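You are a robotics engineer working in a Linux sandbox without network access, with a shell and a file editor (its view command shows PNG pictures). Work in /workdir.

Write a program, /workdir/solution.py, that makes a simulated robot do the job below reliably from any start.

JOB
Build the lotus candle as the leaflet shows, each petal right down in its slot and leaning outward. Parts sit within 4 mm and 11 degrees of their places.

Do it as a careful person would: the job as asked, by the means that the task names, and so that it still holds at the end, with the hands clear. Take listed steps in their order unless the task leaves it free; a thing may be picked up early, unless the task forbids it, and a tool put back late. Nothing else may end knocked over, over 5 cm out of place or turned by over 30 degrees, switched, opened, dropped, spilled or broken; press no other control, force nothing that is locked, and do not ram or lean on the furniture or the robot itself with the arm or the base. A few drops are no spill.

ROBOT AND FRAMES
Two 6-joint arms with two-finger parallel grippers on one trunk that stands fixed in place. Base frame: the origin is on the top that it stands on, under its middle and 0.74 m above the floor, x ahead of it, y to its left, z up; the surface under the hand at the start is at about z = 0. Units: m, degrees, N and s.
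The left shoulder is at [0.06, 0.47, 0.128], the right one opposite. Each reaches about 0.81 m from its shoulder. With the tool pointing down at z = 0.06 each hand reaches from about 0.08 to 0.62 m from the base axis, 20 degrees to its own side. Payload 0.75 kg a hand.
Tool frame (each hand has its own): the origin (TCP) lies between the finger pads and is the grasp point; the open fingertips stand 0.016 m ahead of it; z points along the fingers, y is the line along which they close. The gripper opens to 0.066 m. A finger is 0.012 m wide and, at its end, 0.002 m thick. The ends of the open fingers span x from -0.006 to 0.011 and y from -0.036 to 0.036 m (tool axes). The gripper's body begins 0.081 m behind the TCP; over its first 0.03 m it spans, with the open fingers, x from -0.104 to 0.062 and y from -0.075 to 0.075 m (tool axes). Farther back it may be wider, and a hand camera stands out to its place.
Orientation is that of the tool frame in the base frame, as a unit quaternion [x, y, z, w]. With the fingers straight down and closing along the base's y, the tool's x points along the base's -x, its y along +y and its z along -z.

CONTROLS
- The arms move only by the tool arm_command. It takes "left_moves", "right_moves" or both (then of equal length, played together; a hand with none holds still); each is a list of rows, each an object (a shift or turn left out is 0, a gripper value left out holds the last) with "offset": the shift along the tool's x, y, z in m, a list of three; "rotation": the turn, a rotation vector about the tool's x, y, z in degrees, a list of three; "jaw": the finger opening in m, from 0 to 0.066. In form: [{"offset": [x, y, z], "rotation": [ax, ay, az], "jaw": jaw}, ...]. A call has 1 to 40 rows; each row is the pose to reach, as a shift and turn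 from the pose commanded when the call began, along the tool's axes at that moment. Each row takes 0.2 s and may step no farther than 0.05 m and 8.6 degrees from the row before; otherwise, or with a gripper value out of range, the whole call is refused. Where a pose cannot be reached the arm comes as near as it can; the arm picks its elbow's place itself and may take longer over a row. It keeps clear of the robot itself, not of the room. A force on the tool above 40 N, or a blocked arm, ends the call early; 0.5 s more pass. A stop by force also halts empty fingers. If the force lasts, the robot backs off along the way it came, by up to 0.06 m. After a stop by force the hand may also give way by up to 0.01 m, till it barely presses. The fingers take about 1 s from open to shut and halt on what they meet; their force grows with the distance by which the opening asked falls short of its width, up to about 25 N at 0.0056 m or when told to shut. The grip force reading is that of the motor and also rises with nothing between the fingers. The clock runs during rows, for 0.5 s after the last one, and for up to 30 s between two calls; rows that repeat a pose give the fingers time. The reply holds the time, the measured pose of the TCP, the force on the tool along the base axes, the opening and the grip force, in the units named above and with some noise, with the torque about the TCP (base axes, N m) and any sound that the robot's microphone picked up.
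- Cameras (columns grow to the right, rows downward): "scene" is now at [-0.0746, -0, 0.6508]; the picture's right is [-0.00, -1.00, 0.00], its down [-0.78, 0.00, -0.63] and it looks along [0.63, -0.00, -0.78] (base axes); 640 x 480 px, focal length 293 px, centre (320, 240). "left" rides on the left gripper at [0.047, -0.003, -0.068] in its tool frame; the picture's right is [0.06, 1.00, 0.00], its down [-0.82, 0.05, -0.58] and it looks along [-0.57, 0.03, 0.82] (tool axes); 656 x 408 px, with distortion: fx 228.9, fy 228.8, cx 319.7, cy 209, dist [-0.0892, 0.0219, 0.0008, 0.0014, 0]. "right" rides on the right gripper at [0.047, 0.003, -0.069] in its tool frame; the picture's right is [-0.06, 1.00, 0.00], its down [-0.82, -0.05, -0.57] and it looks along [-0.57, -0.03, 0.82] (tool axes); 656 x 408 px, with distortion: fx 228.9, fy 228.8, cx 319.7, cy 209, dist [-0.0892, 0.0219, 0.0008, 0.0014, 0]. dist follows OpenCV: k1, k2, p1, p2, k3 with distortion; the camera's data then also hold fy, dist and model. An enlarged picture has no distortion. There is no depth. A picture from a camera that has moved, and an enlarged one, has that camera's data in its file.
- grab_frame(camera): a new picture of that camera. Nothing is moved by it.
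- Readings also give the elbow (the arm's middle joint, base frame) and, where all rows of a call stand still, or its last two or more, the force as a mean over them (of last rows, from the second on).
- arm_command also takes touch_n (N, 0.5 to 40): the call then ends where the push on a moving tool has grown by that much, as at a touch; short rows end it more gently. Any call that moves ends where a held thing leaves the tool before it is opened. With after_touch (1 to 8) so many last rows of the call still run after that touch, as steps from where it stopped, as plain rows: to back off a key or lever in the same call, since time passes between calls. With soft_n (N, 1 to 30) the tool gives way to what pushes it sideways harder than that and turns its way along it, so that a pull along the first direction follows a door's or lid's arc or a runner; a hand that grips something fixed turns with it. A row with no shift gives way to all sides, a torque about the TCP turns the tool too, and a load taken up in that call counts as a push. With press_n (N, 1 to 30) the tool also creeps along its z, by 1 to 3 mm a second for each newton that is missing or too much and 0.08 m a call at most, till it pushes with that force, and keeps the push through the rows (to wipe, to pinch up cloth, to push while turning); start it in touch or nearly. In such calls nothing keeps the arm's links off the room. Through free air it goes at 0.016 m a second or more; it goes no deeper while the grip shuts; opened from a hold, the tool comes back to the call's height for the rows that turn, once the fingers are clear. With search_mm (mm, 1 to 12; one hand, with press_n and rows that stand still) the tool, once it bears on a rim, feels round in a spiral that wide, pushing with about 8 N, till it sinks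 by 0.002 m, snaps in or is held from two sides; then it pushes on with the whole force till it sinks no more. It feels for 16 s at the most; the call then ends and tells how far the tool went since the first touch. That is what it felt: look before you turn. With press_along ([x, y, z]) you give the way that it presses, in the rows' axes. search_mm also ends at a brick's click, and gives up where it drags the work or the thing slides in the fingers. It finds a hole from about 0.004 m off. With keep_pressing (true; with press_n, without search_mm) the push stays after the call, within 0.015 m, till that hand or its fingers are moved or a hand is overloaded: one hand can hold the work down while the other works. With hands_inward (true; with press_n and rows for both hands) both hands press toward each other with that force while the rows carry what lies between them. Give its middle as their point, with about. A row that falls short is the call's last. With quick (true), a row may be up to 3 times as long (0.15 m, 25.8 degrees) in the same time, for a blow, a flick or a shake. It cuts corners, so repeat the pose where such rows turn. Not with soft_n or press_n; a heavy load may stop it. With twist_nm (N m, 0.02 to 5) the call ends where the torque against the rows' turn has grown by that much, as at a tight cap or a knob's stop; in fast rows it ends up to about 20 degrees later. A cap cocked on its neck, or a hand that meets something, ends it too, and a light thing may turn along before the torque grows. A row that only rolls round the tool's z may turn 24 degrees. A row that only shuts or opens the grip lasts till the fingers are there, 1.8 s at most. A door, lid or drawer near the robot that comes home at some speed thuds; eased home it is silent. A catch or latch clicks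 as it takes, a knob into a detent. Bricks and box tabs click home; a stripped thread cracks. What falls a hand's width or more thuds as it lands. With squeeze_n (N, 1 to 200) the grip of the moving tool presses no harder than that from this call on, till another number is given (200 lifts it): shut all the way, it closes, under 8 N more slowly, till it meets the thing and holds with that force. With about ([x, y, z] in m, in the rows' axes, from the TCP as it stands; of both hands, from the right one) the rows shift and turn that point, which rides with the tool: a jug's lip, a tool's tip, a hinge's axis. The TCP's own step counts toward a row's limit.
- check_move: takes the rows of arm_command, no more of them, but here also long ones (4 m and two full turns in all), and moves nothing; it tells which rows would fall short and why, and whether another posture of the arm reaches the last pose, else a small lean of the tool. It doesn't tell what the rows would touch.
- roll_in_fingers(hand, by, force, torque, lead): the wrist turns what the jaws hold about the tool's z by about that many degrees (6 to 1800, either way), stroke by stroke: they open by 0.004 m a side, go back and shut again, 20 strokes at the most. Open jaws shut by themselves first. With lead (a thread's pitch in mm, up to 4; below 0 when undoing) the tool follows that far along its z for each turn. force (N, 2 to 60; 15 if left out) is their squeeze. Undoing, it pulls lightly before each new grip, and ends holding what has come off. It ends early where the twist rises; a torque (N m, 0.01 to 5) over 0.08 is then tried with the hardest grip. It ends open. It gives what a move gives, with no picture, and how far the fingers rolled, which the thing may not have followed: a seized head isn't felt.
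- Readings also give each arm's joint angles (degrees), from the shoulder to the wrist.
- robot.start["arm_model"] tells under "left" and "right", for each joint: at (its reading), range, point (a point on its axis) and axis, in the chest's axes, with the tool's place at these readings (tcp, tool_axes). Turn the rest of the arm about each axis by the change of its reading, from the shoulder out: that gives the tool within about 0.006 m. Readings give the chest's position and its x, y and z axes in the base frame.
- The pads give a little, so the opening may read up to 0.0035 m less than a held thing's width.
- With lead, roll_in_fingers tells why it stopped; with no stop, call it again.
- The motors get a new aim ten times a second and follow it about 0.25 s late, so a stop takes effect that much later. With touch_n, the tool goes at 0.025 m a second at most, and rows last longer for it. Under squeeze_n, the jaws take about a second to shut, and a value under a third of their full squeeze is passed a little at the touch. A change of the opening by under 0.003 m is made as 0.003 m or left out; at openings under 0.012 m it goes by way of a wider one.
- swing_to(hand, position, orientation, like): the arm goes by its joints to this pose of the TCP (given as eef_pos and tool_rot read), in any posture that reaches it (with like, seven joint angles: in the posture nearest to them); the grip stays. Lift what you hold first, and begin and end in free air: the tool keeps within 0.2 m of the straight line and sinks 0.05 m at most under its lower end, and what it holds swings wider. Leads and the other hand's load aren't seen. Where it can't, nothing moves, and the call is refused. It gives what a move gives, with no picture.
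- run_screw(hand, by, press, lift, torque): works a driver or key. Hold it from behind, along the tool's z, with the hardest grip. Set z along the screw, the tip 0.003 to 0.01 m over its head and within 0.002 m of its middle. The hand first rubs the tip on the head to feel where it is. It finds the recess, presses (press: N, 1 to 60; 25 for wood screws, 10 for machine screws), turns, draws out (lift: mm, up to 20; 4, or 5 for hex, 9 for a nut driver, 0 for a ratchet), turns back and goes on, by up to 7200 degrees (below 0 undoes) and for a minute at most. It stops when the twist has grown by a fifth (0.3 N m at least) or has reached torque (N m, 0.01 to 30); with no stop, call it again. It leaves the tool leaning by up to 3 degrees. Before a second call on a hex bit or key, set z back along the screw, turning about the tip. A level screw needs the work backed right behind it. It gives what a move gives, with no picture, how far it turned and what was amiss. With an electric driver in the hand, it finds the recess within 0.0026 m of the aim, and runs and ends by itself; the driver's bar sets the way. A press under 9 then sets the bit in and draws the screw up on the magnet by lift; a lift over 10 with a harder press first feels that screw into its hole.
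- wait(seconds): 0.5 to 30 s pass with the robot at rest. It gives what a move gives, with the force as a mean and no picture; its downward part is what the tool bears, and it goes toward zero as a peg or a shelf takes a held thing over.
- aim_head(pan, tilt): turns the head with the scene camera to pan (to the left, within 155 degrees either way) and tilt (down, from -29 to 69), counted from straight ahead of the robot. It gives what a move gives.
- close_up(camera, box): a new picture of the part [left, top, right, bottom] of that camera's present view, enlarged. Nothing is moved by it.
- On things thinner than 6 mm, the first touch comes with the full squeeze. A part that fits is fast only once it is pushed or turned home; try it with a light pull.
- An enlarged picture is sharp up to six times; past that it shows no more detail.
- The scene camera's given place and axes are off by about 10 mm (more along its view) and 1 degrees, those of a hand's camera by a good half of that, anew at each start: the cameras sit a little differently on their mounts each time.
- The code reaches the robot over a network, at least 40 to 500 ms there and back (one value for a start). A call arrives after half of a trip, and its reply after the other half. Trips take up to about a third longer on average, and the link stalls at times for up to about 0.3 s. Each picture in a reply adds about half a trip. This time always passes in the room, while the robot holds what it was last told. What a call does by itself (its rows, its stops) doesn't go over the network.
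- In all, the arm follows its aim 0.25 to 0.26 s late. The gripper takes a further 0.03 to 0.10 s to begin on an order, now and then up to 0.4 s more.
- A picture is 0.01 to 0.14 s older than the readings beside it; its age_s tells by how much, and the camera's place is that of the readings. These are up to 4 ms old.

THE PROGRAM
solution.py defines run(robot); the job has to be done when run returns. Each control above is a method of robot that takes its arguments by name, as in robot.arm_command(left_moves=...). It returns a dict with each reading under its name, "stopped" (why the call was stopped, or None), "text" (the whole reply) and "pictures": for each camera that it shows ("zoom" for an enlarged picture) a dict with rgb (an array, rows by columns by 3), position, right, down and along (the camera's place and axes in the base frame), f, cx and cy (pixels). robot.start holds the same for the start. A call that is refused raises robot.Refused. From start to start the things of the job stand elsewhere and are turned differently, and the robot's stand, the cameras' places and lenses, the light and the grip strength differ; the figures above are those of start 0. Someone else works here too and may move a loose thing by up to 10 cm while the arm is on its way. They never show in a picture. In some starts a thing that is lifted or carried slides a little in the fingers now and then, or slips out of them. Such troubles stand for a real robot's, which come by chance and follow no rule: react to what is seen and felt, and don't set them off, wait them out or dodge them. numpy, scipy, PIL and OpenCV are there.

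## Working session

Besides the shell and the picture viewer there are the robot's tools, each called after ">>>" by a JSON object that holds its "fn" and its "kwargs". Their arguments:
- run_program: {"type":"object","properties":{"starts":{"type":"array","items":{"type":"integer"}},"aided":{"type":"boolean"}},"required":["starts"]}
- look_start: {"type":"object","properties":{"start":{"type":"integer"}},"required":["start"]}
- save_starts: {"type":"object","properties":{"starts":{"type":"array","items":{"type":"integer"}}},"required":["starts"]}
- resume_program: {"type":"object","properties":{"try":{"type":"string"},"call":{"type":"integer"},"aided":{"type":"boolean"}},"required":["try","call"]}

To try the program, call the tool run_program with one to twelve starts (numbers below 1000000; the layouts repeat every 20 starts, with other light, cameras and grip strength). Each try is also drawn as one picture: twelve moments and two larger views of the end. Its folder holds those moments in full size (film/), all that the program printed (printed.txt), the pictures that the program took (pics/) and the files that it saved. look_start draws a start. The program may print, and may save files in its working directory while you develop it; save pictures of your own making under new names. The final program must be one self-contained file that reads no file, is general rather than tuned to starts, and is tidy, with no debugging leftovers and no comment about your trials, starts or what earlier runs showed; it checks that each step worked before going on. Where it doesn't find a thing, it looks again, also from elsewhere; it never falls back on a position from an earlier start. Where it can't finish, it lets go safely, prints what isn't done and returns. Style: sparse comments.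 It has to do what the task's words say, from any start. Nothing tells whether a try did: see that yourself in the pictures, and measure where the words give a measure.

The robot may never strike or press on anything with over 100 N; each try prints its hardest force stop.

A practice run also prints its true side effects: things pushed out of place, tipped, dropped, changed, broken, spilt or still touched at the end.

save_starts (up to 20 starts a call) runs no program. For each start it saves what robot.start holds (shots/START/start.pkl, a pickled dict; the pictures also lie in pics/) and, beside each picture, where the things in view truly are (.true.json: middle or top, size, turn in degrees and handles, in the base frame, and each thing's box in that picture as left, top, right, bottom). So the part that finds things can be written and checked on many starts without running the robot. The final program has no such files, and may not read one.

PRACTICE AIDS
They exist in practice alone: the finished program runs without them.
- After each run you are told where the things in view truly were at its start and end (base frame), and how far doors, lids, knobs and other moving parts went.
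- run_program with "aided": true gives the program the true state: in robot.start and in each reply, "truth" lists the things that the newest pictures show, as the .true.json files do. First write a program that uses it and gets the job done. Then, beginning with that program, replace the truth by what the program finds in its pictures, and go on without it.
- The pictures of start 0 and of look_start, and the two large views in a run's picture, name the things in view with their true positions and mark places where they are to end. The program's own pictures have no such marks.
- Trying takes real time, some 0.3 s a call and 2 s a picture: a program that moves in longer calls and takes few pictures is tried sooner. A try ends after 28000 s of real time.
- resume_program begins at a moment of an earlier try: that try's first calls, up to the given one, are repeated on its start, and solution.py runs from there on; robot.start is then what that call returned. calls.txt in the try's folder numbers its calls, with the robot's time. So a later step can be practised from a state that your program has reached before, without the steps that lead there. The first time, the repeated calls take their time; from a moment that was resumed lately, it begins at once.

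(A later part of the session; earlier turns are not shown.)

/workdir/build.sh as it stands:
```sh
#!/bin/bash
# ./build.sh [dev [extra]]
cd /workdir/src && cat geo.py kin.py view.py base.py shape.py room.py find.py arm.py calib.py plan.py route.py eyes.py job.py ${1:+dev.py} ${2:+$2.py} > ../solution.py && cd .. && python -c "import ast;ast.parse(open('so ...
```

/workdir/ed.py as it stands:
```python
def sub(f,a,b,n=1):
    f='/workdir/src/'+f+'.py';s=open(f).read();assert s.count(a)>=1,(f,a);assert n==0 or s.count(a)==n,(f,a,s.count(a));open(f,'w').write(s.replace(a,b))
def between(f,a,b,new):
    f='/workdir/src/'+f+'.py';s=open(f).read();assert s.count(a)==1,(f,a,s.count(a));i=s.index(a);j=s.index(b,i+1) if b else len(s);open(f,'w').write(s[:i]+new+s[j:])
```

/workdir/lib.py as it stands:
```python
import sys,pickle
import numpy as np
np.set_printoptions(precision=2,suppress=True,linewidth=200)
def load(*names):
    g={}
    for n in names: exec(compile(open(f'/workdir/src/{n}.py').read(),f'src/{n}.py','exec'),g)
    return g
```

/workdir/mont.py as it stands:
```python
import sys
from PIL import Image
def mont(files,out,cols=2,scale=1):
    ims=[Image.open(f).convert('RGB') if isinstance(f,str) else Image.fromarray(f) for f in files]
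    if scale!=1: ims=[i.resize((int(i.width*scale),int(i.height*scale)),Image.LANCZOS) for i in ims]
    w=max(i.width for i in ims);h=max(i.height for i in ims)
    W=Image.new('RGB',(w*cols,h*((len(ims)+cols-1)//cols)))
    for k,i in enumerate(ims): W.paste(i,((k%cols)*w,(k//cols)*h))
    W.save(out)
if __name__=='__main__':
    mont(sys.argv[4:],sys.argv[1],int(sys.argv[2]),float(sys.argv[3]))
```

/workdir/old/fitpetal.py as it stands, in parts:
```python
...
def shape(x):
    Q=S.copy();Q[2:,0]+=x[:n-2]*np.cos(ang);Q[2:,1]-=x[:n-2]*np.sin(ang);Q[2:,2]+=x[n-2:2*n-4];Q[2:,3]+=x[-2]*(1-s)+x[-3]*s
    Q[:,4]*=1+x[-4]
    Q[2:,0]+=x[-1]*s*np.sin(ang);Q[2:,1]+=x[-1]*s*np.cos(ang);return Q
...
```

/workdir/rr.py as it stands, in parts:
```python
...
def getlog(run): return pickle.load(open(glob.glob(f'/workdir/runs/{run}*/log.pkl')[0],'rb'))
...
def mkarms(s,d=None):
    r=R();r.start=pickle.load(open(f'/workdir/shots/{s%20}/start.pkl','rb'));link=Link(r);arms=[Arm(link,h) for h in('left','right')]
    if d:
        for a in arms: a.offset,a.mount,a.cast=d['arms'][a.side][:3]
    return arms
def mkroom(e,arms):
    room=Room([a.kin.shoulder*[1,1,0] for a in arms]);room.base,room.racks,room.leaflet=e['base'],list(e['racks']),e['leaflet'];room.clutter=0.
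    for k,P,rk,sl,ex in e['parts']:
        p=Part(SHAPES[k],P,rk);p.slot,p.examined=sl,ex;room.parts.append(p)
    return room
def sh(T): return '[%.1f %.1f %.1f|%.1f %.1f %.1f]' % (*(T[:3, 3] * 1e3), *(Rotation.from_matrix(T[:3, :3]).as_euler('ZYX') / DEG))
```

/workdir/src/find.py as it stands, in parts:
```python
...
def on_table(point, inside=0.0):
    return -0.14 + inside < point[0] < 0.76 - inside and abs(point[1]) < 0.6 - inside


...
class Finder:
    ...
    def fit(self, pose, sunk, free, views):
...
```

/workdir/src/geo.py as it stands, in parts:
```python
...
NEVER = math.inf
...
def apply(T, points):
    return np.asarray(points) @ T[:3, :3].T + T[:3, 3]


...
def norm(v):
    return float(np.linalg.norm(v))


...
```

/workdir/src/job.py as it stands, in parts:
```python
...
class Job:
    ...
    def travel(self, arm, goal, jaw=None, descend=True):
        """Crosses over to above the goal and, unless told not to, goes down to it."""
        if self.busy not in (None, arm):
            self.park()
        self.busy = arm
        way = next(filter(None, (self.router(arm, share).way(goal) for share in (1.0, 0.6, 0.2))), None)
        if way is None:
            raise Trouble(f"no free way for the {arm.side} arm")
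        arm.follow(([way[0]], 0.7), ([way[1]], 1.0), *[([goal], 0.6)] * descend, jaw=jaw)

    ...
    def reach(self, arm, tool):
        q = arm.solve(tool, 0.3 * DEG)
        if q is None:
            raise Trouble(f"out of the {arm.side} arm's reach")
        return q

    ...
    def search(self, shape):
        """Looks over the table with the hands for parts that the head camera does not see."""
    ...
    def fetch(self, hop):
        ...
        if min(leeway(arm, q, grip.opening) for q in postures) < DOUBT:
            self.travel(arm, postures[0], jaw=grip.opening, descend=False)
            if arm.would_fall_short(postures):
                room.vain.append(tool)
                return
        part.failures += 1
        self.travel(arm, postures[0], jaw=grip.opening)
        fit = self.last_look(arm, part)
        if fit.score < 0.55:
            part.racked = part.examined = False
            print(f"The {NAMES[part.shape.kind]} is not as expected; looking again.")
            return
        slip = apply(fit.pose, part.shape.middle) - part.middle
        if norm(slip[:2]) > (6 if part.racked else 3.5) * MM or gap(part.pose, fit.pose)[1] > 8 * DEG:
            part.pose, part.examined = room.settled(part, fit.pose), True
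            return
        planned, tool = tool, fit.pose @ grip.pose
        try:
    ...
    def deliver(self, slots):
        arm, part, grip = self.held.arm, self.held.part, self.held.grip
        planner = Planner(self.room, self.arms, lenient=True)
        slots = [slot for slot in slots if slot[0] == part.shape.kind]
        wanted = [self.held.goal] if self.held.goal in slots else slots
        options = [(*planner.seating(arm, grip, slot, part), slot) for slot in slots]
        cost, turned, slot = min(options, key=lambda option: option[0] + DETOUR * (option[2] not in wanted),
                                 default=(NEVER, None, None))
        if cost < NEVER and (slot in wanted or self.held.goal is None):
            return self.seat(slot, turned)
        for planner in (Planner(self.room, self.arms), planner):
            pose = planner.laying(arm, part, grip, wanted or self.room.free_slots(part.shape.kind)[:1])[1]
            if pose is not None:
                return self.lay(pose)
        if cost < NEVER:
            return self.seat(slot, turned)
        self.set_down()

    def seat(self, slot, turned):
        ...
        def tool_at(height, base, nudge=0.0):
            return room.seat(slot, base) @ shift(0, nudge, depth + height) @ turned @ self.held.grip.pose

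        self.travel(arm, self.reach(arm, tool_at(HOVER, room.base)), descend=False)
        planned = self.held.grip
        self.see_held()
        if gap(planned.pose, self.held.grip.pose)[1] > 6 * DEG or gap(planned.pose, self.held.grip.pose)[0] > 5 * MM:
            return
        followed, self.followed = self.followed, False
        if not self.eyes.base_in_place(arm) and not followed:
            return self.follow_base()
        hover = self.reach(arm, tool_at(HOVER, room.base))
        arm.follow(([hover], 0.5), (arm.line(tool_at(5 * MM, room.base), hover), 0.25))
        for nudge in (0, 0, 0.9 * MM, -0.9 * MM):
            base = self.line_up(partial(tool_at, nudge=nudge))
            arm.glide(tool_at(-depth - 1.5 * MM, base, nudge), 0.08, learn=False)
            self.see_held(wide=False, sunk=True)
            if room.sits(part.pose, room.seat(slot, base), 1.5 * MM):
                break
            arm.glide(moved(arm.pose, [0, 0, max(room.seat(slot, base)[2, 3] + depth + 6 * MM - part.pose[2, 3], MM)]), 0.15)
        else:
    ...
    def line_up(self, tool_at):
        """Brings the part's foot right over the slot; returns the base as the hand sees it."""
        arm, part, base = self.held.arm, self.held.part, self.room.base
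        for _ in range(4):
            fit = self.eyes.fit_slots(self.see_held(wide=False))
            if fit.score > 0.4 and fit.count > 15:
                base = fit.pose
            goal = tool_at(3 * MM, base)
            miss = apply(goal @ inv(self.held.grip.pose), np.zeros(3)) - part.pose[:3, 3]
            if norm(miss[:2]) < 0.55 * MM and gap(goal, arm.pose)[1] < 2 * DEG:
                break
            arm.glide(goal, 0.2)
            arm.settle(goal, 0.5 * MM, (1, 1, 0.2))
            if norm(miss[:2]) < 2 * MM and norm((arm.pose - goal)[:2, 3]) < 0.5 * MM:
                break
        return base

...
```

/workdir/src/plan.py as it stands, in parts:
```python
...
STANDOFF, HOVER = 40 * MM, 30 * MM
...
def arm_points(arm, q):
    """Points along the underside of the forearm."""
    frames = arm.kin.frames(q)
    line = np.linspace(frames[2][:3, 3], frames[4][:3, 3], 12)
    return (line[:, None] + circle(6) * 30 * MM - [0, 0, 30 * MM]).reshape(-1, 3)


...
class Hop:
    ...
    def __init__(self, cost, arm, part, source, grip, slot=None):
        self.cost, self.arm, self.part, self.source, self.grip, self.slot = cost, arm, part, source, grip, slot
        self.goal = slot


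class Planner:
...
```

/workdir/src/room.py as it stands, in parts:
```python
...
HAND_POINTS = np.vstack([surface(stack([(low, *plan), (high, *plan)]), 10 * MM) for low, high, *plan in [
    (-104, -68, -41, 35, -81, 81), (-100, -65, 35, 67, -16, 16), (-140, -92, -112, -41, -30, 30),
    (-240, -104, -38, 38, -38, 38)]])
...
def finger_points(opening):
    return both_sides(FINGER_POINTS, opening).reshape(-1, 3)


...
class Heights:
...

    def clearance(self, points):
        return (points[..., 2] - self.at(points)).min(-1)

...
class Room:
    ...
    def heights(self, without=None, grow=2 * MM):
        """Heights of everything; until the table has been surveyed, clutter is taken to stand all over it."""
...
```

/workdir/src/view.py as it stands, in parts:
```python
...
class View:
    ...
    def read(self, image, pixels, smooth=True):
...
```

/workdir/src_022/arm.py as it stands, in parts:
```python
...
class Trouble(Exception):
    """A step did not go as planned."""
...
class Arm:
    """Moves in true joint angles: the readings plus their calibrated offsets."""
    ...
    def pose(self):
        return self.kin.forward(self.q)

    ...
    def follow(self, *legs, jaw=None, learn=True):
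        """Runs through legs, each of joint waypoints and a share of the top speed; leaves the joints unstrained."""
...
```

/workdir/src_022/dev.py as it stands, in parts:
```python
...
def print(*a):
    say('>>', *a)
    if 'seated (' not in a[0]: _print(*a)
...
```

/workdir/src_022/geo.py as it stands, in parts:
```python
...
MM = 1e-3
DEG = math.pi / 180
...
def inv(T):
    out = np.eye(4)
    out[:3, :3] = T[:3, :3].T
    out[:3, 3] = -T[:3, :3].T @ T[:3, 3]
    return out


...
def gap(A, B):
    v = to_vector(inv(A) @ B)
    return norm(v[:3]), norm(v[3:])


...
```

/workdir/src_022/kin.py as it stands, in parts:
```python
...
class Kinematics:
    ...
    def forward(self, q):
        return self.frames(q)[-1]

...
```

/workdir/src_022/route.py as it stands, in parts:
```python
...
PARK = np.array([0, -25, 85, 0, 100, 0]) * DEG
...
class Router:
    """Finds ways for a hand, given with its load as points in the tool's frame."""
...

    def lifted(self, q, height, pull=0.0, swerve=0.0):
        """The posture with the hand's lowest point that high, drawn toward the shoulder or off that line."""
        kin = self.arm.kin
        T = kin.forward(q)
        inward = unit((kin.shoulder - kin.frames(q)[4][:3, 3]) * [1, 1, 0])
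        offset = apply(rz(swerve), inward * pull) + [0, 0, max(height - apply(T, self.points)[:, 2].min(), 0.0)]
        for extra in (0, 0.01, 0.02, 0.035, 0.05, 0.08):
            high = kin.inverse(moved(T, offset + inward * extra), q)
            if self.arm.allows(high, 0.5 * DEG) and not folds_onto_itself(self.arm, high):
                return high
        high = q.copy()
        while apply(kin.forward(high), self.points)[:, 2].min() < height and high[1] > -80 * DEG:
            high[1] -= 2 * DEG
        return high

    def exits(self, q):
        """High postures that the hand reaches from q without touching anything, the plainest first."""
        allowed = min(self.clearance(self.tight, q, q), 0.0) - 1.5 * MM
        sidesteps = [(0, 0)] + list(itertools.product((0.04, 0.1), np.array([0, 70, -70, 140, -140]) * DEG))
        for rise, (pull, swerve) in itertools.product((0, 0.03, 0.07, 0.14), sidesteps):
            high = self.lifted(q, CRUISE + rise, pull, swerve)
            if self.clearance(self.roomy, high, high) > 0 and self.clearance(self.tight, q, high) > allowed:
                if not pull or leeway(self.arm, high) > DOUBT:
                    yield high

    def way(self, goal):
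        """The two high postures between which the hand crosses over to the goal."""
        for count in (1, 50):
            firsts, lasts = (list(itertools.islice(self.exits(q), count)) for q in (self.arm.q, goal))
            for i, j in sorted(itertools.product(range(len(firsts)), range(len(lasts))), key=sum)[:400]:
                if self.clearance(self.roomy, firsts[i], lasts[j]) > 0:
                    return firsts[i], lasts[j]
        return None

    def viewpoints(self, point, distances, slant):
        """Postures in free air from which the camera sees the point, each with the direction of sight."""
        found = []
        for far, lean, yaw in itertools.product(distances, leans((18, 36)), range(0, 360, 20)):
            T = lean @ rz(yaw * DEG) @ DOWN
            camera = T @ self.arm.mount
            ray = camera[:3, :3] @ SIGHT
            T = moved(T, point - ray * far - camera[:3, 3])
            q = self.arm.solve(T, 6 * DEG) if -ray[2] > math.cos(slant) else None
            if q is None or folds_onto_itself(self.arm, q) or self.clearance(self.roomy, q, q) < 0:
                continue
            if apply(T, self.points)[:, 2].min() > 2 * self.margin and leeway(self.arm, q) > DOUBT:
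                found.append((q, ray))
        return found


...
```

View /workdir/v/a.png

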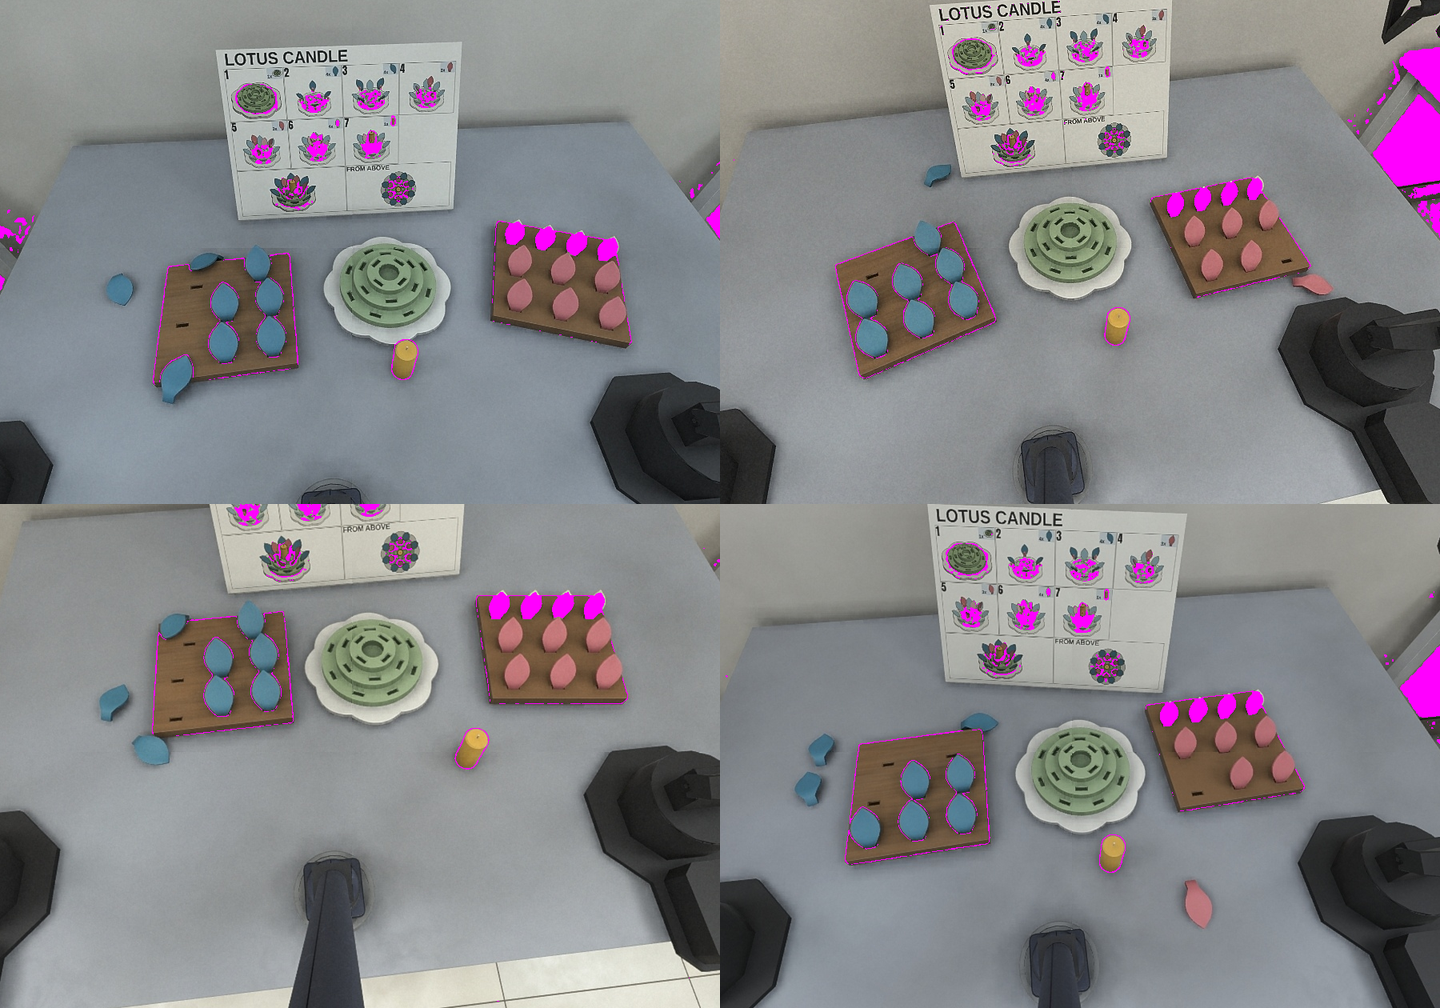

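```bash
cd /workdir && python - <<'E'
from ed import *
sub('find','''    return -0.14 + inside < point[0] < 0.76 - inside and abs(point[1]) < 0.6 - inside
''','''    half_width = 0.6 if point[0] > 0.12 else 0.5
    return -0.14 + inside < point[0] < 0.76 - inside and abs(point[1]) < half_width - inside
''')
between('route','''    def clearance(self''','''    def lifted(self''','''    def clearance(self, heights, q):
        return heights.clearance(np.vstack([apply(self.arm.kin.forward(q), self.points), arm_points(self.arm, q)]))

    def clear(self, heights, a, b, least=0.0):
        far, turned = gap(self.arm.kin.forward(a), self.arm.kin.forward(b))
        postures = np.linspace(a, b, int(max(far / (6 * MM), np.abs(b - a).max() / (3 * DEG))) + 2)
        return all(self.clearance(heights, q) > least for start in range(8) for q in postures[start::8])

''')
sub('route','allowed = min(self.clearance(self.tight, q, q), 0.0) - 1.5 * MM','least = min(self.clearance(self.tight, q), 0.0) - 1.5 * MM')
sub('route','if self.clearance(self.roomy, high, high) > 0 and self.clearance(self.tight, q, high) > allowed:','if self.clearance(self.roomy, high) > 0 and self.clear(self.tight, q, high, least):')
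between('route','''    def way(self''','''    def viewpoints''','''    def retreat(self, highs):
        """One of these postures from which the arm can draw in, and the drawn-in posture."""
        for high in highs:
            drawn_in = np.r_[high[0], PARK[1:5], high[5]]
            if self.clear(self.roomy, high, drawn_in):
                return [high, drawn_in]
        return None

    def way(self, goal):
        """The high postures by which the hand crosses over to the goal, or None."""
        for count in (1, 4, 50):
            firsts, lasts = (list(itertools.islice(self.exits(q), count)) for q in (self.arm.q, goal))
            for i, j in sorted(itertools.product(range(len(firsts)), range(len(lasts))), key=sum)[:150]:
                if self.clear(self.roomy, firsts[i], lasts[j]):
                    return [firsts[i], lasts[j]]
            out, back = (self.retreat(highs) if count > 1 else None for highs in (firsts, lasts))
            if out and back and self.clear(self.roomy, out[1], back[1]):
                return out + back[::-1]
        return None

''')
sub('route','self.clearance(self.roomy, q, q) < 0','self.clearance(self.roomy, q) < 0')
sub('job','arm.follow(([way[0]], 0.7), ([way[1]], 1.0), *[([goal], 0.6)] * descend, jaw=jaw)','arm.follow((way[:1], 0.7), *[([q], 1.0) for q in way[1:]], *[([goal], 0.6)] * descend, jaw=jaw)')
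E
cat > t19.py <<'E'
from rr import *
d=getlog('022_start17');arms=mkarms(17,d);room=mkroom(d['log'][85]['room'],arms);arm=arms[1]
m=[m for m in d['moves'] if m['call']==262][0];goal=[m for m in d['moves'] if m['call']==268][0]['goal']
Arm.q=property(lambda s:m['start'])
held=min(room.parts,key=lambda p:norm(p.middle-arm.pose[:3,3]))
pts=np.vstack([HAND_POINTS,finger_points(.015),apply(inv(arm.pose)@held.pose,held.shape.cloud)])
r=Router(arm,room.heights(held),pts,15*MM)
t=time.time();w=r.way(goal);print(w and np.round(np.array(w)/DEG),time.time()-t, sh(arm.kin.forward(PARK)))
E
python t19.py; sed -n '/^ *4[3-9][0-9]\.\|^ *5[0-9][0-9]\.\|^ *6[0-4][0-9]\./p' runs/022_start17/dev.txt | cut -c1-170 | grep -v " v[0-9]* \(part\|base\) 0.[6-9]"| head -90
```

```text
[[ 69.  22.  88.  42.  50. -73.]
 [ 69. -25.  85.   0. 100. -73.]
 [127. -25.  85.   0. 100. -43.]
 [127.  -2. 125. -46. 101. -43.]] 0.08574342727661133 [315.3 -470.0 387.5|180.0 20.0 180.0]
 431.4 #208   v69 part 0.59 n87 [0.6 0.3 0.4|0.9 -1.4 -1.7]
 436.9 #211   jaw 0.0 -> 39.7
 439.2 #213   v70 part 0.58 n88 [0.8 1.3 -0.2|-0.6 -4.5 -1.7]
 439.2 #213   v70 part 0.52 n91 [-1.4 1.3 -2.5|-0.3 32.2 -2.8]
 439.2 #213 lay [95.1 125.9 53.6|120.0 76.1 180.0]
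 454.1 #216   v71 part 0.58 n79 [0.8 0.1 -0.8|-0.8 -3.7 0.0]
 457.1 #217   glide miss [ 0.  -1.5  1.6]
 458.3 #218   jaw 54.0 -> 53.8
 460.3 #219   glide miss [ 0.5 -1.2  2.5]
 460.3 #219 examine 
 471.9 #223    part_at 0.96
 471.9 #223 identify 0s [72, 73] ('[118.4 84.3 17.5|120.8 -39.6 -179.9]', False)
 471.9 #223 plan 8s left L [171.8 229.5 8.0|-13.4 37.7 6.1]->('table', ('blue', 7)) p-40 k0.0 c1.7 open13
 491.5 #227   jaw 0.0 -> 39.7
 493.3 #229 lay [130.4 -53.9 2.5|60.0 53.9 0.0]
 507.5 #233   jaw 54.0 -> 53.8
 509.5 #234 plan 2s right L [130.4 -53.9 2.0|60.0 53.9 0.0]->('blue', 7) p-30 k0.0 c0.4 open13
 524.0 #238   v77 part 1.00 n87 [-2.1 0.1 0.4|-0.3 -1.5 0.5]
 528.0 #240   jaw 0.0 -> 39.7
 529.8 #241   glide miss [-0.  -1.3 -1.8]
 529.8 #242 seat ('blue', 7)
 542.0 #250   sits True [-0.1 0.4 -0.1|0.0 -0.2 -0.0]
 543.4 #251   jaw 54.0 -> 53.8
 545.5 #253   sits True [-0.2 0.2 -0.7|-0.0 2.9 -0.1]
 545.5 #253 >> The blue petal is seated (7 of 19).
 545.5 #253 plan 6s right L [118.4 84.3 17.5|120.8 -39.6 -179.9]->('table', ('blue', 5)) p180 k1.0 c4.5 open13
 565.8 #260   jaw 0.0 -> 14.7
 567.6 #262   v85 part 0.55 n40 [0.3 -0.2 0.2|0.1 0.5 -0.2]
 567.6 #262   v85 part 0.45 n33 [-4.4 -0.5 2.8|0.2 -13.4 -0.3]
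 567.6 #262   v85 part 0.11 n48 [4.0 -0.1 -3.5|-0.0 11.9 -0.2]
 567.6 #262   v85 part 0.09 n72 [-17.5 -0.4 4.2|0.3 -34.0 0.5]
 567.6 #262   v85 part 0.03 n80 [12.8 -0.4 -17.9|0.3 40.8 -0.2]
 567.6 #262   v85 part 0.03 n79 [-33.8 -0.5 -0.7|0.3 -62.9 0.2]
 567.6 #262   v85 part 0.03 n73 [15.4 0.2 -30.8|0.2 61.3 -0.1]
 567.6 #262   v85 part 0.02 n62 [-45.8 -0.3 -13.0|-0.0 -88.3 0.3]
 567.6 #262   v85 part 0.05 n68 [11.6 -0.4 -47.0|-1.8 88.5 -0.6]
 567.6 #262 lay [57.9 -230.0 62.8|180.0 61.1 180.0]
 567.6 #262 >> Trouble: no free way for the right arm
 567.6 #262 recover 
 595.0 #264 lay [57.9 -230.0 62.8|180.0 61.1 180.0]
 595.0 #264 >> Trouble: no free way for the right arm
 595.0 #264 recover 
 624.4 #266 lay [57.9 -230.0 62.8|180.0 61.1 180.0]
 624.4 #266 >> Trouble: no free way for the right arm
 624.4 #266 recover 
```

```bash
cd /workdir && python - <<'E'
import glob,re,numpy as np
fs=[];ll=[]
for f in sorted(glob.glob('runs/02[12]*/dev.txt')):
    L=open(f).read().split('\n')
    for i,l in enumerate(L):
        m=re.search(r'v(\d+) base ([\d.]+) n(\d+)',l)
        if m and re.search(r'v%s part'%m.group(1),L[i-1]): fs.append((float(m.group(2)),int(m.group(3)),f[5:16],m.group(1)))
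        if ' plan ' in l:
            for k in L[i+1:i+4]:
                m=re.search(r'v(\d+) part ([\d.]+) n(\d+)',k)
                if m: ll.append((float(m.group(2)),int(m.group(3)),f[5:16],m.group(1)));break
print(len(fs),sorted(fs)[:14]);print(sorted(fs,key=lambda x:x[1])[:10]);print(len(ll),sorted(ll)[:14])
E
```

```text
411 [(0.42, 59, '021_start16', '129'), (0.54, 24, '021_start16', '69'), (0.59, 44, '021_start16', '149'), (0.61, 31, '021_start16', '150'), (0.61, 36, '021_start3/', '69'), (0.61, 36, '021_start3/', '79'), (0.61, 38, '021_start3/', '81'), (0.62, 34, '021_start3/', '71'), (0.63, 38, '021_start3/', '74'), (0.64, 36, '021_start3/', '72'), (0.64, 39, '021_start3/', '78'), (0.66, 29, '021_start16', '148'), (0.67, 30, '021_start1/', '64'), (0.67, 30, '021_start1/', '81')]
[(0.9, 19, '021_start1/', '71'), (0.95, 21, '021_start3/', '93'), (0.68, 22, '021_start18', '49'), (0.87, 23, '021_start16', '86'), (0.54, 24, '021_start16', '69'), (0.79, 24, '021_start3/', '169'), (0.77, 26, '021_start18', '48'), (0.85, 26, '021_start18', '132'), (0.96, 27, '021_start16', '85'), (0.68, 28, '021_start1/', '117')]
326 [(0.14, 70, '022_start9/', '88'), (0.21, 71, '022_start15', '62'), (0.39, 70, '021_start18', '58'), (0.59, 87, '022_start17', '69'), (0.82, 76, '021_start1/', '159'), (0.87, 79, '021_start18', '72'), (0.88, 84, '022_start2/', '121'), (0.9, 79, '022_start17', '84'), (0.9, 79, '022_start8/', '69'), (0.9, 81, '022_start11', '68'), (0.9, 90, '022_start15', '132'), (0.91, 79, '021_start16', '63'), (0.91, 82, '022_start17', '47'), (0.91, 91, '022_start13', '78')]
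```

```bash
cd /workdir && python - <<'E'
from ed import *
sub('job','''        if fit.score < 0.55:
            part.racked''','''        if fit.score < max(0.75 - 0.05 * part.failures, 0.5):
            part.racked''')
sub('job','''            if fit.score > 0.4 and fit.count > 15:
                base = fit.pose
''','''            if fit.count > 15 and fit.score < 0.25:
                raise Trouble("the slot is not in sight")
            if fit.count > 15 and fit.score > 0.4:
                base = fit.pose
''')
sub('plan','''        self.goal = slot
''','''        self.goal = slot
        self.tries = 0
''')
sub('job','''        hover = self.reach(arm, tool_at(HOVER, room.base))
''','''        self.held.tries += 1
        hover = self.reach(arm, tool_at(HOVER, room.base))
''')
sub('job','''        if cost < NEVER and (slot in wanted or self.held.goal is None):
''','''        if cost < NEVER and (slot in wanted or self.held.goal is None) and self.held.tries < 2:
''')
E
./build.sh dev
```

```text
2561 solution.py
```

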